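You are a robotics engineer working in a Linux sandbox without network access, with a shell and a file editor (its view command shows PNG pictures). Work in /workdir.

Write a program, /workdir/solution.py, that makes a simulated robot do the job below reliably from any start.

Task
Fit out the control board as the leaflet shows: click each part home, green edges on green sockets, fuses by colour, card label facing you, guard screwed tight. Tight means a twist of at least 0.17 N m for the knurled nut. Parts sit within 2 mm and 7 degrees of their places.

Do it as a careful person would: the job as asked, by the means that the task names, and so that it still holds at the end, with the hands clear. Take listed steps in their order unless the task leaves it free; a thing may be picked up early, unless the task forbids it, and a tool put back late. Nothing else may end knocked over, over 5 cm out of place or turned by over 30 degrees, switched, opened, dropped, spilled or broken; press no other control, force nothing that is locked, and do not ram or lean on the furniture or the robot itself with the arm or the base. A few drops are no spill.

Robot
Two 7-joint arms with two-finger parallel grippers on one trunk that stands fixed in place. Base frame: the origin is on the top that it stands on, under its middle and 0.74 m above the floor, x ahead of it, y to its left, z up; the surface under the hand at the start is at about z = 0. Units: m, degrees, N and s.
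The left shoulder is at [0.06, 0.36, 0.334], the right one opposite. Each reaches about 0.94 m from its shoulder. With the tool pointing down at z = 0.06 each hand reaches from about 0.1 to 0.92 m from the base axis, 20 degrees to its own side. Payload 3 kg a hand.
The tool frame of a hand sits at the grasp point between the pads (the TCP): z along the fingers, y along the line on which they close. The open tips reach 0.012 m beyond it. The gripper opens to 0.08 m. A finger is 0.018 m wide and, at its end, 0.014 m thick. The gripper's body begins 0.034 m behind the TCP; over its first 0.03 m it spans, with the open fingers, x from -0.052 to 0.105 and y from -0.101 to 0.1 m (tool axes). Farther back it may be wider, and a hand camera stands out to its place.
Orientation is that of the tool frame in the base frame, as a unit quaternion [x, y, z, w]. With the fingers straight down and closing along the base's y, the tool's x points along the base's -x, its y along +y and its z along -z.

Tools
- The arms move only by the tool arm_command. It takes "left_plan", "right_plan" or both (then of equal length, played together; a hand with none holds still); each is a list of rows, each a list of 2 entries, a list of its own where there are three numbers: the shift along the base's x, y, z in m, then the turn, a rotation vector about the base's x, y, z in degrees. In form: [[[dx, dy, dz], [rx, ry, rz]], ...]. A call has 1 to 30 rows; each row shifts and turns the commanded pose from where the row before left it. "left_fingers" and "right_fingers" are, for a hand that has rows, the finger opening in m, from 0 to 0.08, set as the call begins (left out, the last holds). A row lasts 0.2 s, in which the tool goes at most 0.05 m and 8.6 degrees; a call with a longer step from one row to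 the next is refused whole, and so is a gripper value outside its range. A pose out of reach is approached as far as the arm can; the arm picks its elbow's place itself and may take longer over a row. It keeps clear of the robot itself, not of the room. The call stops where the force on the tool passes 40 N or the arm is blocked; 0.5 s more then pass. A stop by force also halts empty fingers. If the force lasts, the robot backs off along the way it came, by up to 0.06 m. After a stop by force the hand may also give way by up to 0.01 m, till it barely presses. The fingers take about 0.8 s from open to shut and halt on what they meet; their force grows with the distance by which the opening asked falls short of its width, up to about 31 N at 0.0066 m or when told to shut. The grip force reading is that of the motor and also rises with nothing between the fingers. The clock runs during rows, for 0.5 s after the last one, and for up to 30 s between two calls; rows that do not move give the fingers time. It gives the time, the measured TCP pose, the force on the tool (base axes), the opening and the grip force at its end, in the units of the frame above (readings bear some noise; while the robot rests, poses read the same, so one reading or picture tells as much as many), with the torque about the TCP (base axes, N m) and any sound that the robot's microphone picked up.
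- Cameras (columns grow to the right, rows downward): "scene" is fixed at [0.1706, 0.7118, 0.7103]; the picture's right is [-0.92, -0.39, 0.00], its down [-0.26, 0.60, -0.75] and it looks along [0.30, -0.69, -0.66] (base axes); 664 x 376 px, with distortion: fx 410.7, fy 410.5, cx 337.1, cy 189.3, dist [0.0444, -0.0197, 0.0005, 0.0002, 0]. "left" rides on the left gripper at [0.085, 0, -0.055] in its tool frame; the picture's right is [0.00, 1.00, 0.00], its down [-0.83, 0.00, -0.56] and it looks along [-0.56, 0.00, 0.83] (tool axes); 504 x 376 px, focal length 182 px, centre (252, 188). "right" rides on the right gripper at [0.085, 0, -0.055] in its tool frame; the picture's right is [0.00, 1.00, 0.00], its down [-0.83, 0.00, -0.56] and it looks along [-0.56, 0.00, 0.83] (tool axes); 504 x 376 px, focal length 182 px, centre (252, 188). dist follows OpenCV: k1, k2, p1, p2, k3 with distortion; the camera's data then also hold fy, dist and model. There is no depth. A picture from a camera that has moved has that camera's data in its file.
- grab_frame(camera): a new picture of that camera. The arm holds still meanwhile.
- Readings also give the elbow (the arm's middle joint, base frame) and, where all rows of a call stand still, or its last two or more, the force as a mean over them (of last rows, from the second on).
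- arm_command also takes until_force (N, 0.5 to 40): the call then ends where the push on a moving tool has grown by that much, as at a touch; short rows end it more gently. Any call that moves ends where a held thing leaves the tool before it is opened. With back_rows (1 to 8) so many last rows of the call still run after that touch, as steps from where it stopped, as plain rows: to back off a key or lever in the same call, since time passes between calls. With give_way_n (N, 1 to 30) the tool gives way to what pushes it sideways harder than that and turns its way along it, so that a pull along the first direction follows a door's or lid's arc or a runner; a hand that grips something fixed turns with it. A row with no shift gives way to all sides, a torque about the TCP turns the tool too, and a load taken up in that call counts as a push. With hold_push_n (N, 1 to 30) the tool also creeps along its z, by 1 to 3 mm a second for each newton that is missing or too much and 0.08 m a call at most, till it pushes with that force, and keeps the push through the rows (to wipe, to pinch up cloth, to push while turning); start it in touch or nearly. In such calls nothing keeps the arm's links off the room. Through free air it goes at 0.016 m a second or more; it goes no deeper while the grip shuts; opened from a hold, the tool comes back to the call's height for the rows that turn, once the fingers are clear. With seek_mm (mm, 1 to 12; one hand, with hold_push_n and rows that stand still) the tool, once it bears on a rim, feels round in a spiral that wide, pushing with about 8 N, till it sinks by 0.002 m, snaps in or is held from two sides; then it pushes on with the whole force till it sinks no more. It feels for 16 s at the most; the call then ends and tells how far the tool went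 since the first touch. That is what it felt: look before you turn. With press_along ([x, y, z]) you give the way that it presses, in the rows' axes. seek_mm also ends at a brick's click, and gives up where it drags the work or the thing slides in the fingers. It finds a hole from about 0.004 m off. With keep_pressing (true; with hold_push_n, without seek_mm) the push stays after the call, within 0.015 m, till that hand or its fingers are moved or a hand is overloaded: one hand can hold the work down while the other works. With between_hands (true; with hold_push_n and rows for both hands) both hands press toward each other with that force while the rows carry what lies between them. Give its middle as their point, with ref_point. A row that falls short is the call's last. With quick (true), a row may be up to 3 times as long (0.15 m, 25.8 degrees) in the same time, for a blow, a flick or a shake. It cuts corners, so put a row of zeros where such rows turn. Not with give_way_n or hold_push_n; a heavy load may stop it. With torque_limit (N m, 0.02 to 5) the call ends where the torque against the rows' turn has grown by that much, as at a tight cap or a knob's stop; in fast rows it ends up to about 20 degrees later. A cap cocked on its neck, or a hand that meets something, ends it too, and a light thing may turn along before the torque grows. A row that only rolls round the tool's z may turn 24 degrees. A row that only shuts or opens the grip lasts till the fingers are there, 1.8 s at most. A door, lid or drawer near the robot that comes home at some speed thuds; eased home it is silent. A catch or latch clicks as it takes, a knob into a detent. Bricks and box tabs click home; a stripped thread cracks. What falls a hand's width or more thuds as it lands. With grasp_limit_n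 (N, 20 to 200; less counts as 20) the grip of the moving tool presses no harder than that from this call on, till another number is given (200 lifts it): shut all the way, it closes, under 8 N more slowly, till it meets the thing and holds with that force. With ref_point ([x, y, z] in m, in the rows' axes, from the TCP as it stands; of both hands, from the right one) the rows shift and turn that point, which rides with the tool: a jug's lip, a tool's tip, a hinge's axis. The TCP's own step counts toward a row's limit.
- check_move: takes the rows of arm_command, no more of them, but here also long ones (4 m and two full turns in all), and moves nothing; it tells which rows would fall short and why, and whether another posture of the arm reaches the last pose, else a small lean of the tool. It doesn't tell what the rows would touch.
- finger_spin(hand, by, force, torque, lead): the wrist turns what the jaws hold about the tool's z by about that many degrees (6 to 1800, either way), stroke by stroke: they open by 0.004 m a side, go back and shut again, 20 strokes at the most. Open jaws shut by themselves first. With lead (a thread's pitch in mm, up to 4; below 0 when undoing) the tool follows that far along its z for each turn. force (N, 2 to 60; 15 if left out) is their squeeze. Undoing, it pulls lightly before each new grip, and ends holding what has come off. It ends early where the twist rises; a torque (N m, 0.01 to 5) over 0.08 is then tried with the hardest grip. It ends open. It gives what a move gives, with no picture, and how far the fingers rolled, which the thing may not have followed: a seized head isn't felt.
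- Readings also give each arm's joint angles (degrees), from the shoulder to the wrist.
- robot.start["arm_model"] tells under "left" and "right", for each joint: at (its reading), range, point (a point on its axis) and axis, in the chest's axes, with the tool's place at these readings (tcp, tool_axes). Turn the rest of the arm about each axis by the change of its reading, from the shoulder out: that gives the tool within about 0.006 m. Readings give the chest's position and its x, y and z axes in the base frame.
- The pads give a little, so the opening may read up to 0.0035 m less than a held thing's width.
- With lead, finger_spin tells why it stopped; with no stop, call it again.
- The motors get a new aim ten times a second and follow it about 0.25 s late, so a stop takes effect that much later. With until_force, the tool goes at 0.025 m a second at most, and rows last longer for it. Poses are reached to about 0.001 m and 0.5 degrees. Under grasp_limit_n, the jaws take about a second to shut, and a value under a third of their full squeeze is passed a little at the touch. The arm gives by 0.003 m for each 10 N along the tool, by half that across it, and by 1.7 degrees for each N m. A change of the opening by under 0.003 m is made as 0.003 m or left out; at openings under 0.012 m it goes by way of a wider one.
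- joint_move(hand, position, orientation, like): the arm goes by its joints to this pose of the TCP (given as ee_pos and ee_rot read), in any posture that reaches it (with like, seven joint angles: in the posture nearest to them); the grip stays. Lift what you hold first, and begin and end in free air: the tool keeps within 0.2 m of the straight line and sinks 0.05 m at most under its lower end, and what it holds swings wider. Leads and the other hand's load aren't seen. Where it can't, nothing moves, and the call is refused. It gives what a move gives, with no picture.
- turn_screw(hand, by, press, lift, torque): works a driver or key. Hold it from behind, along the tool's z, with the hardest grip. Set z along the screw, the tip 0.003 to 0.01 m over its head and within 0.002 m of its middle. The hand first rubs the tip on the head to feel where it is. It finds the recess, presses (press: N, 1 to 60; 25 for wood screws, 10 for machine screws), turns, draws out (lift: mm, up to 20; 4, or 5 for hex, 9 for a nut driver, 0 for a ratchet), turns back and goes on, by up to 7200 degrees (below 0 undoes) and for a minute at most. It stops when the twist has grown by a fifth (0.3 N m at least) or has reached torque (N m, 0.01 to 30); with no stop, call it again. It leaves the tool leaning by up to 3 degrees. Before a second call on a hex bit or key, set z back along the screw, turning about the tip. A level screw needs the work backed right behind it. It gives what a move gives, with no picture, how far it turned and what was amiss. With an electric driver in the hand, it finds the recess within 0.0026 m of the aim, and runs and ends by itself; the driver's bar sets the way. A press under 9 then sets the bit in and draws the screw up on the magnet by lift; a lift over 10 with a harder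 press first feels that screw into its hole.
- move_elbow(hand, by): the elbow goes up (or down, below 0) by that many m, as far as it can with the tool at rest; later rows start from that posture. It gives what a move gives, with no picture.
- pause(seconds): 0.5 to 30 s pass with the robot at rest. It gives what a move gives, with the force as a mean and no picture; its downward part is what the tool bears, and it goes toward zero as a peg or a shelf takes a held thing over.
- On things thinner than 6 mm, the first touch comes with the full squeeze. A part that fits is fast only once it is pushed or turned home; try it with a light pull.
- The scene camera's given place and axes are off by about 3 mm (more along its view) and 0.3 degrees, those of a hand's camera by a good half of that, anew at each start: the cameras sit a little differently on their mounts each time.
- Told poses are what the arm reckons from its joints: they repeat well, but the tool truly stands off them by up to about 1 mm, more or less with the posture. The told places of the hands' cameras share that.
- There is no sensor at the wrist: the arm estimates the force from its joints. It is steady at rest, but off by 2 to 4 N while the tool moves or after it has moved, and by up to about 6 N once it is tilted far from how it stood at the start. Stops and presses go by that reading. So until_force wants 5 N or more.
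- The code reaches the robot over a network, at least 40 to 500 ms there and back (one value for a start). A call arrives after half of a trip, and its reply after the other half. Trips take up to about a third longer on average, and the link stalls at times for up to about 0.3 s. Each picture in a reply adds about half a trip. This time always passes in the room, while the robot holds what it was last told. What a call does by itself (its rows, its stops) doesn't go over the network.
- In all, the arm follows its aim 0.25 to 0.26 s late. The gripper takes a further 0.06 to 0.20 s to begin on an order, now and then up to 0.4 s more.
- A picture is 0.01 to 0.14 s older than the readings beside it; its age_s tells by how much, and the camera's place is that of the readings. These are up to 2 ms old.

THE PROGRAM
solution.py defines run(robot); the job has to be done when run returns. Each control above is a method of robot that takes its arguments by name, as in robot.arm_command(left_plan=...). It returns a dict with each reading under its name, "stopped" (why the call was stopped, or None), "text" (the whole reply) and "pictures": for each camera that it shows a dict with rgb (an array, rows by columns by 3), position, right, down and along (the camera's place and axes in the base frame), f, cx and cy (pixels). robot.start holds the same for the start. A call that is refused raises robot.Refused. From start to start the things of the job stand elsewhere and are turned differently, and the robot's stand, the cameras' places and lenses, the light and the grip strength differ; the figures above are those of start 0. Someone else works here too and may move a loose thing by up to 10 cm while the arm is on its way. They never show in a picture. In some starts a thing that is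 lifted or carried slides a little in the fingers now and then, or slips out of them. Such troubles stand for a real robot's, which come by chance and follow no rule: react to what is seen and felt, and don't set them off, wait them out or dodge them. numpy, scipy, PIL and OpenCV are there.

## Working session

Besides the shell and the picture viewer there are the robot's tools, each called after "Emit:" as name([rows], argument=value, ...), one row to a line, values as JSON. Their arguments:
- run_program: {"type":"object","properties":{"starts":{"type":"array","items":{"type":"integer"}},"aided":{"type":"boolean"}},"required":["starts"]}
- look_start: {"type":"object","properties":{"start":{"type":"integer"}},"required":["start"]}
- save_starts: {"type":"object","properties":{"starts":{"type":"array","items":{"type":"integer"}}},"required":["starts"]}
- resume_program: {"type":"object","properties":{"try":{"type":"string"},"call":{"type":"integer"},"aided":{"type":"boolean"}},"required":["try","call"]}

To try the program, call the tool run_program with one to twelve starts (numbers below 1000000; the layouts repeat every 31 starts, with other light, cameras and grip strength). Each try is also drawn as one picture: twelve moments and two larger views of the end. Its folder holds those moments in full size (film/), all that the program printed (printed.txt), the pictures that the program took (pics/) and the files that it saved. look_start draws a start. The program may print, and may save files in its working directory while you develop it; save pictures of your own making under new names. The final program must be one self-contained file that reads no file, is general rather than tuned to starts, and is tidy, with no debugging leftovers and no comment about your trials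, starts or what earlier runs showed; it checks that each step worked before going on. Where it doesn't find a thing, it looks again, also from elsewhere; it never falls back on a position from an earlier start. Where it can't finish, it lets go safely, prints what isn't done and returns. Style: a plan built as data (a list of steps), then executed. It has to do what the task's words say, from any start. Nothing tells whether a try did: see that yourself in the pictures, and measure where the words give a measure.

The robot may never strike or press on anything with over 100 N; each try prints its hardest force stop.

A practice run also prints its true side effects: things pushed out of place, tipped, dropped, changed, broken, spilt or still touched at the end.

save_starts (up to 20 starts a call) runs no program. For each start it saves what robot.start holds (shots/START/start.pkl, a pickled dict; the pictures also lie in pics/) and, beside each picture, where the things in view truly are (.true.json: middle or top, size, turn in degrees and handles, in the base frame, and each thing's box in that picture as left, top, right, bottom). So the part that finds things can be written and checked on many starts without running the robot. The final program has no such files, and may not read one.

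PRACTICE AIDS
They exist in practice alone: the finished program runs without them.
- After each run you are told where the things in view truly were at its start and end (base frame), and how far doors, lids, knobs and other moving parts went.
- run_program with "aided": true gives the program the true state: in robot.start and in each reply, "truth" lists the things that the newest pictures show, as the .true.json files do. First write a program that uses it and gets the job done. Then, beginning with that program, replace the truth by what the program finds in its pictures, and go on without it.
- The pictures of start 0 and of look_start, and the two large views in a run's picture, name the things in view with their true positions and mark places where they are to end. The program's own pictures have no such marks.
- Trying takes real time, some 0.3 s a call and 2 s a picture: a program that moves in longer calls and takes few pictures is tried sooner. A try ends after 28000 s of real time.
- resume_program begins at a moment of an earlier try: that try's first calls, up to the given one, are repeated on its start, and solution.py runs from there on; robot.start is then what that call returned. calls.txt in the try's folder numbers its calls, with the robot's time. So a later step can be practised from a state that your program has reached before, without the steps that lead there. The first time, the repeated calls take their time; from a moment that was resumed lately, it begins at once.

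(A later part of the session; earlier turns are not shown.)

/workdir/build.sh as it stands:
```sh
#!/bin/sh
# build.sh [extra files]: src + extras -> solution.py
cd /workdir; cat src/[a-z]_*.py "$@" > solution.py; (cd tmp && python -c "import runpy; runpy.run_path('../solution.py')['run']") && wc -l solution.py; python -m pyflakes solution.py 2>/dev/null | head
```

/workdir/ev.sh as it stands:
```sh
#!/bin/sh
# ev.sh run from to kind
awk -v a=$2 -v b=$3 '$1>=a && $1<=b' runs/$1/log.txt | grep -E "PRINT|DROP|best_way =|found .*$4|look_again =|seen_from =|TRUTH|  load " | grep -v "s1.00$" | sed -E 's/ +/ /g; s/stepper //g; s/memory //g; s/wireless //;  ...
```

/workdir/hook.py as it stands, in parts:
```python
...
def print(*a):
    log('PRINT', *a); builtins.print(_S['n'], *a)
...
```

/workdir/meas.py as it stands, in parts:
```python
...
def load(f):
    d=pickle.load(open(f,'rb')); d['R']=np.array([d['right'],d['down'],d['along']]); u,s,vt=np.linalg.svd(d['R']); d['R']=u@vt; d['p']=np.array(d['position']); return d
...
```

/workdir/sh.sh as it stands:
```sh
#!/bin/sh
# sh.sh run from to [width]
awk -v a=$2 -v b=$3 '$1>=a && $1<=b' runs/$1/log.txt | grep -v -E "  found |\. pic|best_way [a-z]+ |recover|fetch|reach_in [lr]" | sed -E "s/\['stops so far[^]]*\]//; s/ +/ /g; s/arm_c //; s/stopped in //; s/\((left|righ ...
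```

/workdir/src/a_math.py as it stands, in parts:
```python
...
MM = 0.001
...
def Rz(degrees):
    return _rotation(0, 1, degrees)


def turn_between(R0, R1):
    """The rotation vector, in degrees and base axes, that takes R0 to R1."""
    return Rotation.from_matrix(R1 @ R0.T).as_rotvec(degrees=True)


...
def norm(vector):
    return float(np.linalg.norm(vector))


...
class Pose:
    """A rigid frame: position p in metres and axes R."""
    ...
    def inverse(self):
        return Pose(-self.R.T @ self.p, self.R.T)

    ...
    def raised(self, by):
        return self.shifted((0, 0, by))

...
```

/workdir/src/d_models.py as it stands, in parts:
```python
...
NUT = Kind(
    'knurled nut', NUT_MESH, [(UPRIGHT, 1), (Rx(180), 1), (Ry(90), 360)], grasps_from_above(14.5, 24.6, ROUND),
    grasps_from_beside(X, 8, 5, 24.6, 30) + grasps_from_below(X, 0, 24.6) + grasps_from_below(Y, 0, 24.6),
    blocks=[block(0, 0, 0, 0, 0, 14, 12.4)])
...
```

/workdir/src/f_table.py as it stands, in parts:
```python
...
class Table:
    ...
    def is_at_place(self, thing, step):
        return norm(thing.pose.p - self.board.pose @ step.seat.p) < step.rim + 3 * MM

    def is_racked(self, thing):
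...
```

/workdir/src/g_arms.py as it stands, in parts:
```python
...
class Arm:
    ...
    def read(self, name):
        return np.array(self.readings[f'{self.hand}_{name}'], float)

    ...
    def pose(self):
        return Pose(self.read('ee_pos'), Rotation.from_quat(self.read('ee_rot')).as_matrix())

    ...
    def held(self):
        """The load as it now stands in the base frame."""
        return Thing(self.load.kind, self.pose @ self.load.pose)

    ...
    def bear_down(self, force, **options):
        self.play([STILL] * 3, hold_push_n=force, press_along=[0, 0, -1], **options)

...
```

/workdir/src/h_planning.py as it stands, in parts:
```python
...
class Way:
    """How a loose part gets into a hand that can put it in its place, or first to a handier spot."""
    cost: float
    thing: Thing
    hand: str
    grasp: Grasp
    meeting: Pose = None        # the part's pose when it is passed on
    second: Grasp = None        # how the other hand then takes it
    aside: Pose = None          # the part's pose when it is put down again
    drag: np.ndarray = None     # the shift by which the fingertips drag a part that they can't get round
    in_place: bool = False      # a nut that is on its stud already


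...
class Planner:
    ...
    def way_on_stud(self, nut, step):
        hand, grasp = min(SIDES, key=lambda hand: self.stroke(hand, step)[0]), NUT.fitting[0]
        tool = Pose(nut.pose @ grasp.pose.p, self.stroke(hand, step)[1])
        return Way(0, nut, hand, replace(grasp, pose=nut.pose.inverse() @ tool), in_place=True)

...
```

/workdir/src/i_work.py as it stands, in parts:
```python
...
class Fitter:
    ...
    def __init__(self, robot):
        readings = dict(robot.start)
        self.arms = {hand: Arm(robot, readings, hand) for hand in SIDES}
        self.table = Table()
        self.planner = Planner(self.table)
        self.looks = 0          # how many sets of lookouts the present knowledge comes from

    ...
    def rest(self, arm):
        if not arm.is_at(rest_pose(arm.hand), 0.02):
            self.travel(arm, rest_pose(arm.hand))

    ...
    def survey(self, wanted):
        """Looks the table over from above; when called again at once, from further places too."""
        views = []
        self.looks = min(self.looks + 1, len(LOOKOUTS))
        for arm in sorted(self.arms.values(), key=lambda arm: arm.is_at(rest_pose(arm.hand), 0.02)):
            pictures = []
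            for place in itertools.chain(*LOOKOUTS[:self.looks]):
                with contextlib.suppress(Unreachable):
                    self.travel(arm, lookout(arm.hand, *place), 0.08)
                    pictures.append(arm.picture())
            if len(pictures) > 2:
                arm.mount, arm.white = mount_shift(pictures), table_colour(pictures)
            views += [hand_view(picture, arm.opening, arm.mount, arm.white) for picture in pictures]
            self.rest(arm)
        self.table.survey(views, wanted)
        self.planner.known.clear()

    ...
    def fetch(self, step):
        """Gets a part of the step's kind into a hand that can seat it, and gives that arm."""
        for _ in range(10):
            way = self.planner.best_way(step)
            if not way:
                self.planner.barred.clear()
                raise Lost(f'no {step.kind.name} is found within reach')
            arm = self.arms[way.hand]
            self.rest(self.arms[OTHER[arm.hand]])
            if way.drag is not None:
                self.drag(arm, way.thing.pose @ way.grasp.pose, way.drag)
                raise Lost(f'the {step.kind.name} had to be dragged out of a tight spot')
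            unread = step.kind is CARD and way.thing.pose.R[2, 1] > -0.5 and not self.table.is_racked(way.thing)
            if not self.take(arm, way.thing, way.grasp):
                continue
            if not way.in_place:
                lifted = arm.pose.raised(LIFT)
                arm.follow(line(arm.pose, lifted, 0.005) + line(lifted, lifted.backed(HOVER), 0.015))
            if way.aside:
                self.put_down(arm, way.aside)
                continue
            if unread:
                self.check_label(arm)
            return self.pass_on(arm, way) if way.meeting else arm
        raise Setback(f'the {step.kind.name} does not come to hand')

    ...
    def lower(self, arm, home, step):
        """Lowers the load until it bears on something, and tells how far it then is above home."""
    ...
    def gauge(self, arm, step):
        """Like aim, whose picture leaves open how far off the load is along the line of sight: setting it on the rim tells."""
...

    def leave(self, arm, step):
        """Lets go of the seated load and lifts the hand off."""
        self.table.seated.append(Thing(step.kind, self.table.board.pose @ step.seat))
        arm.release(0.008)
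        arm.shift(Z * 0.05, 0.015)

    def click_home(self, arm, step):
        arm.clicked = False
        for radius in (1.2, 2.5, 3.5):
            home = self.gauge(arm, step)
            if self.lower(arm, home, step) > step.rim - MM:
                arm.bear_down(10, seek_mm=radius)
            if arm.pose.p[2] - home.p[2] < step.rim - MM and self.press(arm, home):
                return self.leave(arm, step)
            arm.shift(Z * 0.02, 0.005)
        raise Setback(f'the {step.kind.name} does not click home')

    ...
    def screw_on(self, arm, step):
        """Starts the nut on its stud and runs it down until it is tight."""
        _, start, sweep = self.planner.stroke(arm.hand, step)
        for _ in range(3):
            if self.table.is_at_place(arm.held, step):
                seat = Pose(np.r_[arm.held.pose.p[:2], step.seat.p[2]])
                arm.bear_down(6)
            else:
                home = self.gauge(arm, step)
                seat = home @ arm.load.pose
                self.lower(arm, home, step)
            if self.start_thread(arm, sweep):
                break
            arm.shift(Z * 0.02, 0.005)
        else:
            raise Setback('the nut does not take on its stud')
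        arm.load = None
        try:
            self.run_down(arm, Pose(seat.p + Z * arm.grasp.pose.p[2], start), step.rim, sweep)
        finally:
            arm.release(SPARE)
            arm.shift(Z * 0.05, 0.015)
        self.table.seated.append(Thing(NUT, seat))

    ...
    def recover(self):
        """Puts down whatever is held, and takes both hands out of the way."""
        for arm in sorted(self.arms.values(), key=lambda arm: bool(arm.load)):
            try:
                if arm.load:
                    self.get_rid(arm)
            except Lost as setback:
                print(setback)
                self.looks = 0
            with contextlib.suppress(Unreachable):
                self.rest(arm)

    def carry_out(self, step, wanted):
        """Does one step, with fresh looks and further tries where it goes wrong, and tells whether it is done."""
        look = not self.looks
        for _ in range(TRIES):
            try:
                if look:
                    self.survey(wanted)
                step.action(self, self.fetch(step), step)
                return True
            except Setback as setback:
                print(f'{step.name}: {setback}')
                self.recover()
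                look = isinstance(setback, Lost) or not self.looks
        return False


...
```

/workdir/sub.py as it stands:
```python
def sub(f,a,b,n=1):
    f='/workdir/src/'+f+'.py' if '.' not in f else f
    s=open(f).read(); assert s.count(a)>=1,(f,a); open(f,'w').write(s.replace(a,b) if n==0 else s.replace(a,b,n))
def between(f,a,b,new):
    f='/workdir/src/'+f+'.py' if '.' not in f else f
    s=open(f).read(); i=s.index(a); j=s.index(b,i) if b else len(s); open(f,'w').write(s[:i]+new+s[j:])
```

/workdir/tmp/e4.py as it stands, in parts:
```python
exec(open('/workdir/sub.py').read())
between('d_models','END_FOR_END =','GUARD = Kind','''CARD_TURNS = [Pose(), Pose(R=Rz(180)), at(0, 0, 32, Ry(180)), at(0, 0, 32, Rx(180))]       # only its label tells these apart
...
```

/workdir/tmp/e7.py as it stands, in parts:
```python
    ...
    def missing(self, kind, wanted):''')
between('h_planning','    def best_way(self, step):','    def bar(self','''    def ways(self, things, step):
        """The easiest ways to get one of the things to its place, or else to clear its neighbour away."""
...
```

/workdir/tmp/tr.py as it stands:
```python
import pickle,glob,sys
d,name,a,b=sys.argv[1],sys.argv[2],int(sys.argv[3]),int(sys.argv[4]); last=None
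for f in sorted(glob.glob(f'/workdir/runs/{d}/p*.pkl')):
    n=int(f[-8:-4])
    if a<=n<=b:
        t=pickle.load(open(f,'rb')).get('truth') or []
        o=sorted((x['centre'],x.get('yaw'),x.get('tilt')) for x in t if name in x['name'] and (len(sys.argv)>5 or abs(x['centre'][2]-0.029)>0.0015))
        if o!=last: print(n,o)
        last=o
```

```bash
cd /workdir && cat > tmp/e5.py <<'EOF'
exec(open('/workdir/sub.py').read())
sub('f_table',"""        return norm(thing.pose.p - self.board.pose @ step.seat.p) < step.rim + 3 * MM
""","""        \"\"\"Whether the thing stands in or on the step's place, the right way round.\"\"\"
        off = (self.board.pose @ step.seat).inverse() @ thing.pose
        square = thing.kind is NUT or any(norm(turn_between(Rz(yaw), off.R)) < 8 for yaw in thing.kind.yaws)
        return square and norm(off.p[:2]) < 4.5 * MM and abs(off.p[2]) < step.rim + 3 * MM
""")
sub('h_planning',"""    in_place: bool = False      # a nut that is on its stud already
""","")
sub('h_planning',", in_place=True)",")")
sub('i_work',"""            if not way.in_place:
""","""            if way.aside or way.meeting or unread or not self.table.is_at_place(arm.held, step):
""")
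sub('i_work',"""    def leave(self, arm, step):""","""    def set_on(self, arm, step):
        \"\"\"Brings the load to bear on its place, where it may stand already, and gives the tool's pose with it home.\"\"\"
        if self.table.is_at_place(arm.held, step):
            home = arm.pose.raised(step.seat.p[2] - arm.held.pose.p[2])
            arm.bear_down(6)
        else:
            home = self.gauge(arm, step)
            self.lower(arm, home, step)
        return home

    def leave(self, arm, step):""")
sub('i_work',"""            home = self.gauge(arm, step)
            if self.lower(arm, home, step) > step.rim - MM:
""","""            home = self.set_on(arm, step)
            if arm.pose.p[2] - home.p[2] > step.rim - MM:
""")
sub('i_work',"""            if self.table.is_at_place(arm.held, step):
                seat = Pose(np.r_[arm.held.pose.p[:2], step.seat.p[2]])
                arm.bear_down(6)
            else:
                home = self.gauge(arm, step)
                seat = home @ arm.load.pose
                self.lower(arm, home, step)
""","""            seat = self.set_on(arm, step) @ arm.load.pose
""")
sub('i_work',"""        self.looks = 0          # how""","""        self.troubles = (Setback, robot.Refused, ValueError, cv2.error)
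        self.looks = 0          # how""")
sub('i_work',"""            with contextlib.suppress(Unreachable):
                return self.put_down""","""            with contextlib.suppress(Unreachable, ValueError):
                return self.put_down""")
sub('i_work',"""            except Lost as setback:
                print(setback)
""","""            except self.troubles as setback:
                print(setback)
""")
sub('i_work',"""            with contextlib.suppress(Unreachable):
                self.rest(arm)

    def carry""","""            with contextlib.suppress(*self.troubles):
                self.rest(arm)

    def carry""")
sub('i_work',"""            except Setback as setback:
                print(f'{step.name}: {setback}')
                self.recover()
                look = isinstance(setback, Lost) or not self.looks
""","""            except self.troubles as setback:
                print(f'{step.name}: {setback}')
                self.recover()
                look = type(setback) not in (Setback, Unreachable) or not self.looks
""")
EOF
python tmp/e5.py; ./build.sh hook.py; grep -n "self.board\b" src/h_planning.py | head -3; cat tmp/t6.py | head -20
```

```text
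2348 solution.py
exec(open('/workdir/tmp/t5.py').read().split("if __name__")[0])
np.set_printoptions(precision=0)
def go(tb,st,hand,goal,then=(),opening=30,load=None,tag=''):
    other=st[OTHER[hand]]
    ob=placed(hand_blocks(0.03),tool_at(OTHER[hand],other))+[Block(Pose(b[:3]),np.array([0,0,0.05]),0.055) for b in arm_balls(OTHER[hand],other)]
    ch=easy_chain(hand,[goal,*then])
    if ch is None: return ' NOCHAIN'+tag
    balls=hand_balls(opening)
    if load: balls=np.vstack([balls,balls_in(load.blocks)])
    t=time.time(); w=route(hand,st[hand],ch[0],balls,tb.blocks()+TABLE_TOP+ob); t=time.time()-t
    if not w: st[hand]=ch[0]; return f' NOROUTE{tag}({t:.1f})'
    d=abs(np.diff(np.vstack([st[hand],w]),axis=0)).max(1).sum(); st[hand]=ch[0]; T.append((t,len(w),d))
    return f' {tag}{len(w)}/{d:.0f}' if len(w)>3 or t>3 else ''
for s in map(int,sys.argv[1:]):
    tb=load_table(s); pl=Planner(tb); T=[]; o=f'{s}:'
    st={h:easy_chain(h,[rest_pose(h)])[0] for h in SIDES}
    for step in PLAN:
        for it in range(3):
            w=pl.best_way(step)
            if not w: o+=f' [{step.name} NONE]'; break
```

Emit:
run_program(starts=[279,280,282,284,288,292,294,296,299,301,305,309], aided=true)

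```text
start 279: the program ran to its end; ended at 1147 s after 731 calls; force stops 2, the hardest at 54 N; side effects: none; picture: runs/041_start279/film.png
truly, at the start (base frame, m): driver guard middle [0.534, -0.148, 0.005], turned 5.0 degrees; stepper driver middle [0.401, 0.289, 0.008], turned -91.0 degrees; stepper driver middle [0.383, 0.353, 0.008], turned 113.0 degrees; stepper driver middle [0.43, 0.171, 0.008], turned 175.0 degrees; stepper driver middle [0.236, 0.237, 0.008], turned -89.0 degrees; stepper driver middle [0.323, 0.319, 0.008], turned 119.0 degrees; fuse middle [0.355, -0.09, 0.002], turned -111.0 degrees; fuse middle [0.307, -0.068, 0.002], turned -103.0 degrees; wireless module middle [0.442, 0.042, 0.007], turned 81.0 degrees; memory card middle [0.246, -0.169, 0.021], turned -80.0 degrees; knurled nut middle [0.344, -0.144, 0.007], turned -158.0 degrees; knurled nut middle [0.417, -0.061, 0.007], turned 137.0 degrees; leaflet middle [0.607, 0.19, 0.133], turned -99.0 degrees
truly, at the end (base frame, m): driver guard middle [0.343, 0.09, 0.051], turned 90.0 degrees; stepper driver middle [0.343, 0.062, 0.029], turned -90.0 degrees; stepper driver middle [0.343, 0.118, 0.029], turned -90.0 degrees; stepper driver middle [0.343, 0.034, 0.029], turned -90.0 degrees; stepper driver middle [0.343, 0.09, 0.029], turned -90.0 degrees; stepper driver middle [0.343, 0.146, 0.029], turned -90.0 degrees; fuse middle [0.285, 0.163, 0.026], turned 90.0 degrees; fuse middle [0.285, 0.128, 0.026], turned 90.0 degrees; wireless module middle [0.285, 0.082, 0.023], turned -90.0 degrees; memory card middle [0.285, 0.028, 0.03], turned -90.0 degrees; knurled nut middle [0.343, 0.175, 0.063], turned -177.0 degrees; knurled nut middle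 [0.343, 0.005, 0.063], turned 131.0 degrees; ring gear middle [0.185, -0.8, 0.008], turned -90.0 degrees; cross brace middle [0.35, -0.755, 0.005], turned -82.0 degrees; sun gear middle [0.35, -0.865, 0.034], turned -80.0 degrees; gearbox base middle [0.25, -1.025, 0.034], turned -90.0 degrees

start 280: the program ran to its end; ended at 1412 s after 811 calls; force stops 2, the hardest at 56 N; side effects: none; picture: runs/041_start280/film.png
truly, at the start (base frame, m): driver guard middle [0.407, -0.123, 0.005], turned -94.0 degrees; stepper driver middle [0.452, 0.224, 0.008], turned -50.0 degrees; stepper driver middle [0.206, 0.206, 0.008], turned 50.0 degrees; stepper driver middle [0.4, 0.266, 0.008], turned 110.0 degrees; stepper driver middle [0.32, 0.337, 0.008], turned 133.0 degrees; stepper driver middle [0.18, 0.119, 0.008], turned -61.0 degrees; fuse middle [0.247, -0.049, 0.002], turned 7.0 degrees; fuse middle [0.311, -0.134, 0.002], turned -124.0 degrees; wireless module middle [0.161, 0.255, 0.007], turned 9.0 degrees; memory card middle [0.126, -0.063, 0.021], turned -92.0 degrees; knurled nut middle [0.433, 0.11, 0.007], turned -69.0 degrees; knurled nut middle [0.179, 0.072, 0.007], turned 102.0 degrees; leaflet middle [0.595, 0.065, 0.133], turned -87.0 degrees
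truly, at the end (base frame, m): driver guard middle [0.343, 0.14, 0.051], turned -90.0 degrees; stepper driver middle [0.343, 0.196, 0.029], turned -90.0 degrees; stepper driver middle [0.343, 0.14, 0.029], turned -90.0 degrees; stepper driver middle [0.343, 0.168, 0.029], turned -90.0 degrees; stepper driver middle [0.343, 0.112, 0.029], turned -90.0 degrees; stepper driver middle [0.343, 0.084, 0.029], turned -90.0 degrees; fuse middle [0.285, 0.212, 0.026], turned 90.0 degrees; fuse middle [0.285, 0.178, 0.026], turned 90.0 degrees; wireless module middle [0.285, 0.132, 0.023], turned -90.0 degrees; memory card middle [0.285, 0.078, 0.03], turned -90.0 degrees; knurled nut middle [0.343, 0.225, 0.063], turned -179.0 degrees; knurled nut middle [0.343, 0.055, 0.063], turned -78.0 degrees; clamp knob middle [0.32, 0.718, 0.099], turned -90.0 degrees; gear guard middle [0.32, 0.739, 0.088], turned -90.0 degrees; new gear middle [0.32, 0.718, 0.072], turned -82.0 degrees; ring gear middle [0.185, -0.75, 0.008], turned -90.0 degrees

start 282: the program ran to its end; ended at 1263 s after 773 calls; force stops 1, the hardest at 47 N; side effects: none; picture: runs/041_start282/film.png
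truly, at the start (base frame, m): driver guard middle [0.362, -0.188, 0.005], turned -92.0 degrees; stepper driver middle [0.262, 0.272, 0.008], turned 98.0 degrees; stepper driver middle [0.217, 0.072, 0.008], turned 180.0 degrees; stepper driver middle [0.443, -0.082, 0.008], turned -120.0 degrees; fuse middle [0.292, -0.213, 0.002], turned 150.0 degrees; fuse middle [0.151, 0.026, 0.002], turned -131.0 degrees; wireless module middle [0.183, 0.157, 0.007], turned -81.0 degrees; memory card middle [0.231, -0.263, 0.021], turned -91.0 degrees; knurled nut middle [0.458, 0.082, 0.007], turned 129.0 degrees; knurled nut middle [0.236, -0.102, 0.007], turned 94.0 degrees; leaflet middle [0.629, -0.02, 0.133], turned -85.0 degrees; slot rack middle [0.232, -0.213, 0.009], turned -91.0 degrees
truly, at the end (base frame, m): driver guard middle [0.344, 0.04, 0.051], turned -90.0 degrees; stepper driver middle [0.343, 0.096, 0.029], turned -90.0 degrees; stepper driver middle [0.343, 0.012, 0.029], turned -90.0 degrees; stepper driver middle [0.343, 0.04, 0.029], turned -90.0 degrees; stepper driver middle [0.343, -0.016, 0.029], turned -90.0 degrees; stepper driver middle [0.343, 0.068, 0.029], turned -90.0 degrees; fuse middle [0.285, 0.112, 0.026], turned 90.0 degrees; fuse middle [0.285, 0.078, 0.026], turned 90.0 degrees; wireless module middle [0.285, 0.032, 0.024], turned -91.0 degrees; memory card middle [0.285, -0.022, 0.03], turned -90.0 degrees; knurled nut middle [0.343, 0.125, 0.063], turned -38.0 degrees; knurled nut middle [0.343, -0.045, 0.063], turned -171.0 degrees; ring gear middle [0.185, -0.85, 0.008], turned -90.0 degrees; cross brace middle [0.35, -0.805, 0.005], turned -82.0 degrees; sun gear middle [0.35, -0.915, 0.034], turned -80.0 degrees

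start 284: the program ran to its end; ended at 1542 s after 941 calls; force stops 2, the hardest at 54 N; side effects: none; picture: runs/041_start284/film.png
truly, at the start (base frame, m): driver guard middle [0.335, -0.412, 0.005], turned 172.0 degrees; stepper driver middle [0.2, 0.274, 0.008], turned -22.0 degrees; stepper driver middle [0.052, 0.081, 0.008], turned -120.0 degrees; stepper driver middle [0.206, 0.004, 0.008], turned 125.0 degrees; stepper driver middle [0.2, 0.114, 0.008], turned -108.0 degrees; stepper driver middle [0.166, -0.058, 0.008], turned -134.0 degrees; fuse middle [0.238, -0.179, 0.002], turned 102.0 degrees; fuse middle [0.317, -0.144, 0.003], turned -10.0 degrees; wireless module middle [0.136, 0.244, 0.007], turned 69.0 degrees; memory card middle [0.152, -0.241, 0.021], turned -100.0 degrees; knurled nut middle [0.303, -0.265, 0.007], turned -55.0 degrees; knurled nut middle [0.423, -0.122, 0.007], turned -165.0 degrees; leaflet middle [0.581, -0.027, 0.133], turned -92.0 degrees
truly, at the end (base frame, m): driver guard middle [0.343, -0.01, 0.051], turned -90.0 degrees; stepper driver middle [0.343, 0.018, 0.029], turned -90.0 degrees; stepper driver middle [0.343, 0.046, 0.029], turned -90.0 degrees; stepper driver middle [0.343, -0.038, 0.029], turned -90.0 degrees; stepper driver middle [0.343, -0.066, 0.029], turned -90.0 degrees; stepper driver middle [0.343, -0.01, 0.029], turned -90.0 degrees; fuse middle [0.285, 0.062, 0.026], turned 90.0 degrees; fuse middle [0.285, 0.028, 0.026], turned 90.0 degrees; wireless module middle [0.285, -0.018, 0.024], turned -90.0 degrees; memory card middle [0.285, -0.072, 0.03], turned -90.0 degrees; knurled nut middle [0.343, -0.095, 0.063], turned -180.0 degrees; knurled nut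 middle [0.343, 0.075, 0.063], turned -154.0 degrees; clamp knob middle [0.32, 0.568, 0.099], turned -90.0 degrees; gear guard middle [0.32, 0.589, 0.088], turned -90.0 degrees; new gear middle [0.32, 0.568, 0.072], turned -82.0 degrees; cross brace middle [0.35, -0.855, 0.005], turned -82.0 degrees
37 driver E1: the right hand did not get hold of the stepper driver
288 driver Y: the left hand did not get hold of the stepper driver

start 288: the program ran to its end; ended at 1513 s after 792 calls; force stops 0; side effects: none; picture: runs/041_start288/film.png
truly, at the start (base frame, m): driver guard middle [0.369, -0.15, 0.005], turned -79.0 degrees; stepper driver middle [0.46, 0.122, 0.008], turned -17.0 degrees; stepper driver middle [0.187, 0.165, 0.008], turned -146.0 degrees; stepper driver middle [0.451, 0.017, 0.008], turned 105.0 degrees; stepper driver middle [0.319, 0.408, 0.008], turned 125.0 degrees; stepper driver middle [0.174, 0.239, 0.008], turned -86.0 degrees; fuse middle [0.17, -0.14, 0.002], turned -17.0 degrees; fuse middle [0.181, 0.064, 0.002], turned -2.0 degrees; wireless module middle [0.489, 0.304, 0.007], turned 180.0 degrees; memory card middle [0.224, -0.187, 0.021], turned -99.0 degrees; knurled nut middle [0.194, -0.002, 0.007], turned 59.0 degrees; knurled nut middle [0.092, -0.002, 0.007], turned -164.0 degrees; leaflet middle [0.626, 0.091, 0.133], turned -87.0 degrees
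truly, at the end (base frame, m): driver guard middle [0.343, 0.091, 0.051], turned -90.0 degrees; stepper driver middle [0.343, 0.034, 0.029], turned -90.0 degrees; stepper driver middle [0.343, 0.062, 0.029], turned -90.0 degrees; stepper driver middle [0.343, 0.118, 0.029], turned -90.0 degrees; stepper driver middle [0.343, 0.09, 0.029], turned -90.0 degrees; stepper driver middle [0.343, 0.146, 0.029], turned -90.0 degrees; fuse middle [0.285, 0.163, 0.026], turned 90.0 degrees; fuse middle [0.285, 0.128, 0.026], turned -90.0 degrees; wireless module middle [0.285, 0.082, 0.024], turned -90.0 degrees; memory card middle [0.285, 0.028, 0.03], turned -90.0 degrees; knurled nut middle [0.343, 0.005, 0.063], turned -77.0 degrees; knurled nut middle [0.343, 0.175, 0.063], turned -58.0 degrees; clamp knob middle [0.32, 0.668, 0.099], turned -90.0 degrees; gear guard middle [0.32, 0.689, 0.088], turned -90.0 degrees; new gear middle [0.32, 0.668, 0.072], turned -82.0 degrees; ring gear middle [0.185, -0.8, 0.008], turned -90.0 degrees

start 292: the program ran to its end; ended at 1273 s after 692 calls; force stops 0; side effects: none; picture: runs/041_start292/film.png
truly, at the start (base frame, m): driver guard middle [0.387, -0.043, 0.005], turned -88.0 degrees; stepper driver middle [0.165, 0.302, 0.008], turned 152.0 degrees; stepper driver middle [0.372, 0.453, 0.008], turned -11.0 degrees; stepper driver middle [0.145, 0.242, 0.008], turned 4.0 degrees; stepper driver middle [0.439, 0.422, 0.008], turned -14.0 degrees; stepper driver middle [0.448, 0.275, 0.008], turned -23.0 degrees; fuse middle [0.243, 0.039, 0.002], turned 9.0 degrees; wireless module middle [0.36, 0.372, 0.007], turned -44.0 degrees; memory card middle [0.205, -0.119, 0.021], turned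 -123.0 degrees; knurled nut middle [0.371, -0.188, 0.007], turned 81.0 degrees; knurled nut middle [0.262, -0.186, 0.007], turned -120.0 degrees; leaflet middle [0.603, 0.152, 0.133], turned -92.0 degrees
truly, at the end (base frame, m): driver guard middle [0.387, -0.043, 0.005], turned -88.0 degrees; stepper driver middle [0.343, 0.218, 0.029], turned -90.0 degrees; stepper driver middle [0.343, 0.19, 0.029], turned -90.0 degrees; stepper driver middle [0.343, 0.162, 0.029], turned -90.0 degrees; stepper driver middle [0.343, 0.134, 0.029], turned -90.0 degrees; fuse middle [0.116, 0.146, 0.002], turned 121.0 degrees; fuse middle [0.243, 0.039, 0.002], turned 9.0 degrees; wireless module middle [0.36, 0.372, 0.007], turned -44.0 degrees; knurled nut middle [0.371, -0.188, 0.007], turned 81.0 degrees; ring gear middle [0.185, -0.7, 0.008], turned -90.0 degrees; sun gear middle [0.35, -0.765, 0.034], turned -80.0 degrees; cross brace middle [0.35, -0.655, 0.005], turned -82.0 degrees; gearbox base middle [0.25, -0.925, 0.034], turned -90.0 degrees
163 driver Z: the stepper driver slipped out of the right hand
356 driver X: no stepper driver is found within reach
408 driver X: no stepper driver is found within reach
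453 driver X: no stepper driver is found within reach
500 driver X: no stepper driver is found within reach
555 driver X: no stepper driver is found within reach
600 driver X: no stepper driver is found within reach
647 driver X: no stepper driver is found within reach
692 driver X: no stepper driver is found within reach
692 Not done: driver X, blue fuse, yellow fuse, wireless module, memory card, guard, right nut, left nut

start 294: the program ran to its end; ended at 1766 s after 1044 calls; force stops 0; side effects: none; picture: runs/041_start294/film.png
truly, at the start (base frame, m): driver guard middle [0.397, -0.236, 0.005], turned -81.0 degrees; stepper driver middle [0.107, 0.211, 0.008], turned -116.0 degrees; stepper driver middle [0.143, -0.009, 0.008], turned 109.0 degrees; stepper driver middle [0.302, 0.305, 0.008], turned -29.0 degrees; stepper driver middle [0.215, 0.165, 0.008], turned 113.0 degrees; stepper driver middle [0.448, 0.021, 0.008], turned -138.0 degrees; fuse middle [0.112, -0.198, 0.002], turned -50.0 degrees; fuse middle [0.178, -0.175, 0.002], turned -27.0 degrees; wireless module middle [0.369, 0.13, 0.007], turned 116.0 degrees; memory card middle [0.226, -0.259, 0.021], turned -99.0 degrees; knurled nut middle [0.305, -0.293, 0.007], turned -106.0 degrees; knurled nut middle [0.57, -0.177, 0.007], turned 38.0 degrees; leaflet middle [0.629, 0.081, 0.133], turned -88.0 degrees; slot rack middle [0.234, -0.209, 0.009], turned -99.0 degrees
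truly, at the end (base frame, m): driver guard middle [0.343, -0.009, 0.051], turned -90.0 degrees; stepper driver middle [0.343, -0.01, 0.029], turned -90.0 degrees; stepper driver middle [0.343, 0.018, 0.029], turned -90.0 degrees; stepper driver middle [0.343, -0.066, 0.029], turned -90.0 degrees; stepper driver middle [0.343, -0.038, 0.029], turned -90.0 degrees; stepper driver middle [0.343, 0.046, 0.029], turned -89.0 degrees; fuse middle [0.285, 0.062, 0.026], turned 90.0 degrees; fuse middle [0.285, 0.028, 0.026], turned 90.0 degrees; wireless module middle [0.285, -0.018, 0.023], turned -90.0 degrees; memory card middle [0.285, -0.072, 0.03], turned -89.0 degrees; knurled nut middle [0.343, -0.095, 0.063], turned -110.0 degrees; knurled nut middle [0.343, 0.075, 0.063], turned -27.0 degrees; clamp knob middle [0.32, 0.568, 0.099], turned -90.0 degrees; gear guard middle [0.32, 0.589, 0.088], turned -90.0 degrees; new gear middle [0.32, 0.568, 0.072], turned -82.0 degrees; scrap tray middle [0.33, 0.78, 0.014], turned -90.0 degrees
40 driver E1: the stepper driver slipped out of the left hand
580 wireless module: the wireless module slipped out of the right hand
917 left nut: the nut does not take on its stud

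start 296: the program ran to its end; ended at 1465 s after 816 calls; force stops 1, the hardest at 40 N; side effects: none; picture: runs/041_start296/film.png
truly, at the start (base frame, m): driver guard middle [0.326, -0.243, 0.005], turned -93.0 degrees; stepper driver middle [0.187, -0.115, 0.008], turned -14.0 degrees; stepper driver middle [0.149, 0.076, 0.008], turned 81.0 degrees; stepper driver middle [0.412, 0.063, 0.008], turned 4.0 degrees; stepper driver middle [0.396, 0.238, 0.008], turned -156.0 degrees; stepper driver middle [0.344, 0.219, 0.008], turned -72.0 degrees; fuse middle [0.149, -0.16, 0.002], turned -17.0 degrees; fuse middle [0.16, -0.023, 0.002], turned 142.0 degrees; wireless module middle [0.095, 0.099, 0.007], turned 159.0 degrees; memory card middle [0.097, -0.188, 0.021], turned -82.0 degrees; knurled nut middle [0.27, 0.199, 0.007], turned -110.0 degrees; knurled nut middle [0.403, -0.24, 0.007], turned -11.0 degrees; leaflet middle [0.583, 0.094, 0.133], turned -88.0 degrees
truly, at the end (base frame, m): driver guard middle [0.293, 0.04, 0.051], turned -90.0 degrees; stepper driver middle [0.293, 0.096, 0.029], turned -90.0 degrees; stepper driver middle [0.293, 0.068, 0.029], turned -90.0 degrees; stepper driver middle [0.293, -0.016, 0.029], turned -90.0 degrees; stepper driver middle [0.293, 0.012, 0.029], turned -90.0 degrees; stepper driver middle [0.293, 0.04, 0.029], turned -90.0 degrees; fuse middle [0.235, 0.112, 0.026], turned 90.0 degrees; fuse middle [0.235, 0.078, 0.027], turned -90.0 degrees; wireless module middle [0.235, 0.032, 0.023], turned -90.0 degrees; memory card middle [0.235, -0.022, 0.03], turned -90.0 degrees; knurled nut middle [0.293, 0.125, 0.063], turned -138.0 degrees; knurled nut middle [0.293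, -0.045, 0.063], turned -22.0 degrees; gear guard middle [0.27, 0.639, 0.088], turned -90.0 degrees; cross brace middle [0.3, -0.805, 0.005], turned -82.0 degrees; scrap tray middle [0.28, 0.83, 0.014], turned -90.0 degrees; ring gear middle [0.135, -0.85, 0.008], turned -90.0 degrees
88 driver E0: the left hand did not get hold of the stepper driver

start 299: the program ran to its end; ended at 1937 s after 1148 calls; force stops 1, the hardest at 54 N; side effects: none; picture: runs/041_start299/film.png
truly, at the start (base frame, m): driver guard middle [0.397, -0.26, 0.005], turned -91.0 degrees; stepper driver middle [0.295, 0.244, 0.008], turned 41.0 degrees; stepper driver middle [0.451, 0.256, 0.008], turned -76.0 degrees; stepper driver middle [0.181, 0.204, 0.008], turned -98.0 degrees; stepper driver middle [0.244, 0.312, 0.008], turned -146.0 degrees; stepper driver middle [0.386, 0.17, 0.008], turned 145.0 degrees; fuse middle [0.35, -0.174, 0.002], turned -177.0 degrees; wireless module middle [0.179, 0.092, 0.007], turned -49.0 degrees; memory card middle [0.249, -0.27, 0.021], turned -111.0 degrees; knurled nut middle [0.205, -0.039, 0.007], turned 138.0 degrees; leaflet middle [0.571, -0.138, 0.133], turned -78.0 degrees; slot rack middle [0.267, -0.224, 0.009], turned -111.0 degrees
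truly, at the end (base frame, m): driver guard middle [0.343, -0.01, 0.051], turned -90.0 degrees; stepper driver middle [0.343, -0.066, 0.029], turned -90.0 degrees; stepper driver middle [0.343, -0.038, 0.029], turned -90.0 degrees; stepper driver middle [0.343, 0.046, 0.029], turned -90.0 degrees; stepper driver middle [0.343, 0.018, 0.029], turned -90.0 degrees; stepper driver middle [0.343, -0.01, 0.029], turned -90.0 degrees; fuse middle [0.285, 0.062, 0.026], turned 90.0 degrees; fuse middle [0.285, 0.028, 0.026], turned 90.0 degrees; wireless module middle [0.285, -0.018, 0.023], turned -90.0 degrees; memory card middle [0.285, -0.072, 0.03], turned -90.0 degrees; knurled nut middle [0.343, -0.095, 0.063], turned 60.0 degrees; knurled nut middle [0.343, 0.075, 0.063], turned -149.0 degrees; cross brace middle [0.35, -0.855, 0.005], turned -82.0 degrees; ring gear middle [0.185, -0.9, 0.008], turned -90.0 degrees; sun gear middle [0.35, -0.965, 0.034], turned -80.0 degrees; cracked gear middle [0.3, 0.43, 0.012], turned -90.0 degrees
136 driver Z: the stepper driver slipped out of the right hand
299 driver Y: the stepper driver slipped out of the left hand
393 driver Y: the stepper driver is held the wrong way round
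608 yellow fuse: the left hand did not get hold of the yellow fuse
666 yellow fuse: the right hand did not get hold of the yellow fuse
981 left nut: the knurled nut slipped out of the left hand

start 301: the program ran to its end; ended at 1859 s after 1084 calls; force stops 1, the hardest at 40 N; side effects: none; picture: runs/041_start301/film.png
truly, at the start (base frame, m): driver guard middle [0.472, -0.062, 0.005], turned -69.0 degrees; stepper driver middle [0.182, 0.32, 0.008], turned 41.0 degrees; stepper driver middle [0.166, 0.226, 0.008], turned 110.0 degrees; stepper driver middle [0.427, 0.187, 0.008], turned -141.0 degrees; stepper driver middle [0.192, 0.133, 0.008], turned 168.0 degrees; stepper driver middle [0.387, 0.433, 0.008], turned -43.0 degrees; fuse middle [0.195, -0.128, 0.002], turned -118.0 degrees; fuse middle [0.314, 0.023, 0.002], turned 51.0 degrees; wireless module middle [0.211, 0.419, 0.007], turned -116.0 degrees; knurled nut middle [0.495, 0.175, 0.007], turned -88.0 degrees; leaflet middle [0.632, 0.286, 0.133], turned -87.0 degrees
truly, at the end (base frame, m): driver guard middle [0.343, 0.19, 0.051], turned -90.0 degrees; stepper driver middle [0.343, 0.246, 0.029], turned -90.0 degrees; stepper driver middle [0.343, 0.218, 0.029], turned -90.0 degrees; stepper driver middle [0.343, 0.162, 0.029], turned -90.0 degrees; stepper driver middle [0.343, 0.19, 0.029], turned -90.0 degrees; stepper driver middle [0.343, 0.134, 0.029], turned -90.0 degrees; fuse middle [0.285, 0.262, 0.026], turned 90.0 degrees; fuse middle [0.285, 0.228, 0.026], turned 90.0 degrees; wireless module middle [0.285, 0.182, 0.023], turned -90.0 degrees; memory card middle [0.285, 0.128, 0.03], turned -90.0 degrees; knurled nut middle [0.343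, 0.105, 0.063], turned -51.0 degrees; ring gear middle [0.185, -0.7, 0.008], turned -90.0 degrees; sun gear middle [0.35, -0.765, 0.034], turned -80.0 degrees; cross brace middle [0.35, -0.655, 0.005], turned -82.0 degrees; gearbox base middle [0.25, -0.925, 0.034], turned -90.0 degrees
593 right nut: the knurled nut slipped out of the right hand
786 left nut: no knurled nut is found within reach
832 left nut: no knurled nut is found within reach
874 left nut: no knurled nut is found within reach
916 left nut: no knurled nut is found within reach
958 left nut: no knurled nut is found within reach
1000 left nut: no knurled nut is found within reach
1042 left nut: no knurled nut is found within reach
1084 left nut: no knurled nut is found within reach
1084 Not done: left nut

start 305: the program ran to its end; ended at 1160 s after 704 calls; force stops 0; side effects: none; picture: runs/041_start305/film.png
truly, at the start (base frame, m): driver guard middle [0.427, -0.151, 0.005], turned -78.0 degrees; stepper driver middle [0.371, 0.203, 0.008], turned 105.0 degrees; stepper driver middle [0.434, 0.12, 0.008], turned -57.0 degrees; stepper driver middle [0.314, 0.25, 0.008], turned 105.0 degrees; stepper driver middle [0.43, -0.015, 0.008], turned -15.0 degrees; stepper driver middle [0.462, 0.248, 0.008], turned -145.0 degrees; fuse middle [0.246, -0.16, 0.002], turned 19.0 degrees; fuse middle [0.283, -0.089, 0.002], turned 60.0 degrees; wireless module middle [0.268, 0.283, 0.007], turned -171.0 degrees; memory card middle [0.139, -0.117, 0.021], turned -89.0 degrees; knurled nut middle [0.411, -0.29, 0.007], turned 150.0 degrees; knurled nut middle [0.196, 0.119, 0.007], turned 115.0 degrees; leaflet middle [0.621, 0.011, 0.133], turned -92.0 degrees
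truly, at the end (base frame, m): driver guard middle [0.343, 0.04, 0.051], turned -90.0 degrees; stepper driver middle [0.343, 0.068, 0.029], turned -90.0 degrees; stepper driver middle [0.343, -0.016, 0.029], turned -90.0 degrees; stepper driver middle [0.343, 0.096, 0.029], turned -90.0 degrees; stepper driver middle [0.343, 0.04, 0.029], turned -90.0 degrees; stepper driver middle [0.343, 0.012, 0.029], turned -90.0 degrees; fuse middle [0.285, 0.112, 0.026], turned 90.0 degrees; fuse middle [0.285, 0.078, 0.026], turned 90.0 degrees; wireless module middle [0.285, 0.032, 0.023], turned -90.0 degrees; memory card middle [0.285, -0.022, 0.03], turned -90.0 degrees; knurled nut middle [0.343, -0.045, 0.063], turned -23.0 degrees; knurled nut middle [0.343, 0.125, 0.063], turned 173.0 degrees; clamp knob middle [0.32, 0.618, 0.099], turned -90.0 degrees; gear guard middle [0.32, 0.639, 0.088], turned -90.0 degrees; new gear middle [0.32, 0.618, 0.072], turned -82.0 degrees; ring gear middle [0.185, -0.85, 0.008], turned -90.0 degrees

start 309: the program ran to its end; ended at 2014 s after 1143 calls; force stops 1, the hardest at 64 N; side effects: none; picture: runs/041_start309/film.png
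truly, at the start (base frame, m): driver guard middle [0.329, -0.223, 0.005], turned -105.0 degrees; stepper driver middle [0.434, 0.22, 0.008], turned -57.0 degrees; stepper driver middle [0.283, 0.367, 0.008], turned -64.0 degrees; stepper driver middle [0.148, 0.141, 0.008], turned 175.0 degrees; stepper driver middle [0.379, 0.301, 0.008], turned 174.0 degrees; stepper driver middle [0.224, 0.239, 0.008], turned -112.0 degrees; fuse middle [0.104, -0.112, 0.005], turned -148.0 degrees; fuse middle [0.215, 0.043, 0.002], turned -18.0 degrees; wireless module middle [0.108, 0.237, 0.007], turned 116.0 degrees; knurled nut middle [0.258, -0.077, 0.007], turned 67.0 degrees; knurled nut middle [0.235, -0.281, 0.007], turned 150.0 degrees; leaflet middle [0.609, -0.042, 0.133], turned -86.0 degrees
truly, at the end (base frame, m): driver guard middle [0.344, 0.09, 0.051], turned -90.0 degrees; stepper driver middle [0.343, 0.146, 0.029], turned -90.0 degrees; stepper driver middle [0.343, 0.118, 0.029], turned -90.0 degrees; stepper driver middle [0.343, 0.09, 0.029], turned -90.0 degrees; stepper driver middle [0.343, 0.034, 0.029], turned -90.0 degrees; stepper driver middle [0.343, 0.062, 0.029], turned -90.0 degrees; fuse middle [0.285, 0.162, 0.026], turned 90.0 degrees; fuse middle [0.285, 0.128, 0.026], turned 90.0 degrees; wireless module middle [0.285, 0.082, 0.024], turned -91.0 degrees; memory card middle [0.285, 0.028, 0.03], turned -90.0 degrees; knurled nut middle [0.343, 0.005, 0.063], turned 61.0 degrees; knurled nut middle [0.343, 0.175, 0.063], turned -142.0 degrees; gear guard middle [0.32, 0.689, 0.088], turned -90.0 degrees; ring gear middle [0.185, -0.8, 0.008], turned -90.0 degrees; cross brace middle [0.35, -0.755, 0.005], turned -82.0 degrees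; sun gear middle [0.35, -0.865, 0.034], turned -80.0 degrees
350 blue fuse: no blue fuse is found within reach
411 blue fuse: the left hand did not get hold of the blue fuse
468 blue fuse: the left hand did not get hold of the blue fuse
532 blue fuse: the left hand did not get hold of the blue fuse
586 blue fuse: the blue fuse had to be dragged out of a tight spot
```

```bash
cd /workdir; ./sh.sh 041_start292 150 166 170; ./py tmp/tr.py 041_start292 driver 160 700 | tail -12; ./ev.sh 041_start292 160 420 driver | grep -v "load\|TRUTH\|seen_from\|look_again"
```

```text
150 . r joint 0 -> [439.7 207.5 161.1]y-90 l45,0 F [1.7, -1.0, -0.5] op 0.0241 0.0 
150 go_to = True
152 seen_from . driver[-7.8 -0.7 8.4]h-0 up[-1. -0. -0.01] s0.25
152 seen_from = driver[440.9 247.9 118.2]h90 up[0.7 0. 0.71] s0.69
152 TRUTH driver [0.44, 0.248, 0.12] 90.0 45 err [0.9 -0.1 -1.8]
153 . r 3 -> [440.8 225.1 141.8]y-90 l45,0 F [1.8, -0.9, 0.3] op 0.0241 0.1 
154 . r 9 force=6 -> [440.7 237.2 129.1]y-90 l45,0 F [0.8, -0.8, -1.3] op 0.0241 0.2 
155 . r 1 fingers=0.0 -> [440.3 237.2 129.3]y-89 l45,0 F [-1.4, -0.9, -0.1] op 0.012 41.1 
156 . l 1 fingers=0.0324 -> [439.6 261.0 118.6]y-90 l-45,-0 F [-0.2, 0.7, -1.2] op 0.0328 0.0 
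157 . l 4 -> [440.0 304.7 161.4]y-90 l-45,-0 F [-0.6, -1.6, -1.9] op 0.0328 0.0 
157 travel left [240.0 710.0 330.0]y60 l0,-0
157 go_to left .
158 . l joint 0 -> [436.6 392.0 220.0]y-56 l-38,-4 F [-0.7, -1.1, -1.1] op 0.0328 0.1 
159 . l joint 0 -> [402.5 480.2 275.1]y-20 l-28,-6 F [-0.2, 0.3, -0.1] op 0.0328 0.0 
160 . l joint 0 -> [339.8 560.2 325.9]y20 l-16,-7 F [-0.1, -0.1, -0.7] op 0.0328 0.0 
161 . l joint 0 -> [249.7 621.3 377.5]y63 l-3,-4 F [-0.2, 0.1, 0.1] op 0.0328 0.0 
162 . l joint 0 -> [239.8 711.0 329.8]y60 l-0,-0 F [-0.1, -0.9, 1.1] op 0.0328 0.3 
162 go_to = True
162 pass_on = right
162 click_home right driver Z
162 set_on right driver Z
162 gauge right driver Z
162 aim right driver Z
162 travel right [343.3 190.0 72.2]y90 l0,-0
162 go_to right .
163 . r joint 0 -> [422.0 248.6 130.9]y-46 l31,9 F [1.6, 0.0, 0.9] op 0.0 31.7 stopped : the held thing left the tool ['heard: thud']
163 PRINT driver Z: the driver slipped out of the right hand
163 travel right [240.0 -710.0 330.0]y-60 l0,-0
163 go_to right .
164 . r joint 0 -> [531.4 -29.6 359.4]y-26 l24,5 F [1.2, 0.0, 0.9] op 0.0 31.5 
165 . r joint 0 -> [404.5 -332.5 464.8]y-21 l4,4 F [1.6, 0.4, 1.1] op 0.0 31.5 
166 . r joint 0 -> [240.2 -710.4 330.0]y-60 l0,-0 F [1.0, 0.3, 0.9] op 0.0 31.6 
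166 go_to = True
166 survey .
166 travel left [439.4 420.0 286.7]y0 l0,34 0.0800
170 [([0.145, 0.242, 0.008], 4.0, 105), ([0.165, 0.302, 0.008], 152.0, 105), ([0.387, -0.043, 0.005], -88.0, 0), ([0.568, 0.379, 0.008], -72.0, 105)]
240 [([0.165, 0.302, 0.008], 152.0, 105), ([0.281, -0.121, 0.008], 34.0, 105), ([0.387, -0.043, 0.005], -88.0, 0), ([0.568, 0.379, 0.008], -72.0, 105)]
251 [([0.165, 0.302, 0.008], 152.0, 105), ([0.387, -0.043, 0.005], -88.0, 0), ([0.44, 0.251, 0.119], 90.0, 45), ([0.568, 0.379, 0.008], -72.0, 105)]
272 [([0.165, 0.302, 0.008], 152.0, 105), ([0.344, 0.19, 0.057], -90.0, 1), ([0.387, -0.043, 0.005], -88.0, 0), ([0.568, 0.379, 0.008], -72.0, 105)]
290 [([0.165, 0.302, 0.008], 152.0, 105), ([0.387, -0.043, 0.005], -88.0, 0), ([0.568, 0.379, 0.008], -72.0, 105)]
313 [([0.2, 0.0, 0.008], -88.0, 105), ([0.387, -0.043, 0.005], -88.0, 0), ([0.568, 0.379, 0.008], -72.0, 105)]
322 [([0.387, -0.043, 0.005], -88.0, 0), ([0.44, 0.25, 0.12], 90.0, 45), ([0.568, 0.379, 0.008], -72.0, 105)]
343 [([0.343, 0.218, 0.057], -90.0, 1), ([0.387, -0.043, 0.005], -88.0, 0), ([0.568, 0.379, 0.008], -72.0, 105)]
363 [([0.387, -0.043, 0.005], -88.0, 0), ([0.568, 0.379, 0.008], -72.0, 105)]
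163 PRINT driver Z: the driver slipped out of the right hand
210 found driver[165.2 303.2 8.1]h152 up[ 0.97 0. -0.26] s0.82
210 found driver[145.5 243.4 8.2]h4 up[ 0.97 0. -0.26] s0.68
210 best_way = Way(433 right driver[145.5 243.4 8.2]h4 up[ 0.97 0. -0.26] s0.68 w22.9 meet None aside [270.5 -126.5 10.5]y-146 l42,-62 sp12 drag None)
231 best_way = Way(74 left driver[280.0 -120.0 7.4]h34 up[ 0.97 0. -0.26] s1.00 w20.4 meet [440.0 258.7 111.3]y90 l-135,0 aside None sp12 drag None)
285 best_way = Way(734 right driver[165.2 303.2 8.1]h152 up[ 0.97 0. -0.26] s0.82 w22.9 meet None aside [199.6 11.5 10.5]y92 l-75,-2 sp12 drag None)
305 best_way = Way(71 left driver[200.0 0.0 7.4]h-88 up[ 0.97 0. -0.26] s1.00 w20.4 meet [440.0 258.7 111.3]y90 l-135,0 aside None sp12 drag None)
356 PRINT driver X: no driver is found within reach
403 found driver[563.8 378.2 9.9]h163 up[-0. 0.97 -0.26] s0.54
403 best_way = Way(1605 left driver[563.8 378.2 9.9]h163 up[-0. 0.97 -0.26] s0.54 w18.2 meet None aside [323.4 31.0 13.0]y163 l-72,22 sp12 drag None)
408 PRINT driver X: no driver is found within reach
```

```bash
cd /workdir && ./sh.sh 041_start301 584 596 170; ./py tmp/tr.py 041_start301 nut 590 1100 | tail -8; ./ev.sh 041_start301 590 840 nut | grep -v "load\|TRUTH\|seen_from\|look_again"
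```

```text
584 look_again right knurled nut[495.0 174.9 7.2]h0 up[0. 0. 1.] s0.78
585 look_again = knurled nut[494.6 174.9 7.2]h-1 up[0. 0. 1.] s0.79
585 TRUTH knurled nut [0.495, 0.175, 0.007] -88.0 0 err [-0.4 -0.1 0.1]
586 . r 3 -> [493.6 175.2 40.4]y-1 l0,-0 F [0.1, -0.7, 1.2] op 0.0366 0.0 
587 . r 13 force=6 -> [495.0 175.0 14.1]y-1 l0,-0 F [0.1, -0.4, 1.4] op 0.0366 0.0 
587 reach_in = True
588 . r 1 fingers=0.0 -> [495.0 175.2 14.2]y-1 l-0,0 F [0.7, -1.3, 0.7] op 0.0241 42.1 
588 take = True
589 . r 9 -> [495.0 174.8 90.9]y-1 l-0,0 F [0.5, -1.2, 0.1] op 0.0241 42.1 
589 screw_on right right nut
589 set_on right right nut
589 gauge right right nut
589 aim right right nut
589 travel right [342.3 105.5 97.7]y-120 l0,-0
589 go_to right .
590 . r joint 0 -> [494.5 174.1 130.6]y-1 l-0,0 F [0.3, -1.8, 0.6] op 0.0241 41.9 
591 . r joint 0 -> [456.8 163.4 121.4]y59 l-1,0 F [0.6, -0.2, 0.2] op 0.0241 41.8 
592 . r joint 0 -> [418.9 148.7 113.0]y119 l-0,0 F [1.7, -1.7, -0.3] op 0.0241 42.1 
593 . r joint 0 -> [383.2 130.5 106.7]y176 l0,0 F [-0.1, -2.6, 0.2] op 0.0 32.9 stopped : the held thing left the tool 
593 PRINT right nut: the knurled nut slipped out of the right hand
593 travel right [240.0 -710.0 330.0]y-60 l0,-0
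593 go_to right .
594 . r joint 0 -> [540.7 -361.7 290.9]y55 l-3,0 F [-0.5, -1.5, -0.5] op 0.0 32.6 
595 . r joint 0 -> [249.6 -621.1 377.3]y-63 l3,-4 F [1.1, 0.3, 0.8] op 0.0 32.4 
596 . r joint 0 -> [240.1 -709.7 330.3]y-60 l-0,-0 F [0.7, -2.1, 1.0] op 0.0 33.0 
596 go_to = True
596 survey .
596 travel left [439.4 420.0 286.7]y0 l0,34 0.0800
925 [([0.529, 0.237, 0.01], 76.0, 35)]
927 [([0.343, 0.105, 0.063], -51.0, 0), ([0.529, 0.237, 0.01], 76.0, 35)]
967 [([0.529, 0.237, 0.01], 76.0, 35)]
969 [([0.343, 0.105, 0.063], -51.0, 0), ([0.529, 0.237, 0.01], 76.0, 35)]
1009 [([0.529, 0.237, 0.01], 76.0, 35)]
1011 [([0.343, 0.105, 0.063], -51.0, 0), ([0.529, 0.237, 0.01], 76.0, 35)]
1051 [([0.529, 0.237, 0.01], 76.0, 35)]
1053 [([0.343, 0.105, 0.063], -51.0, 0), ([0.529, 0.237, 0.01], 76.0, 35)]
593 PRINT right nut: the knurled nut slipped out of the right hand
640 found knurled nut[80.7 91.8 7.2]h-1 up[0. 0. 1.] s0.61
640 best_way = Way(256 right knurled nut[80.7 91.8 7.2]h-1 up[0. 0. 1.] s0.61 w24.6 meet None aside None sp12 drag None)
786 PRINT left nut: no knurled nut is found within reach
832 PRINT left nut: no knurled nut is found within reach
```

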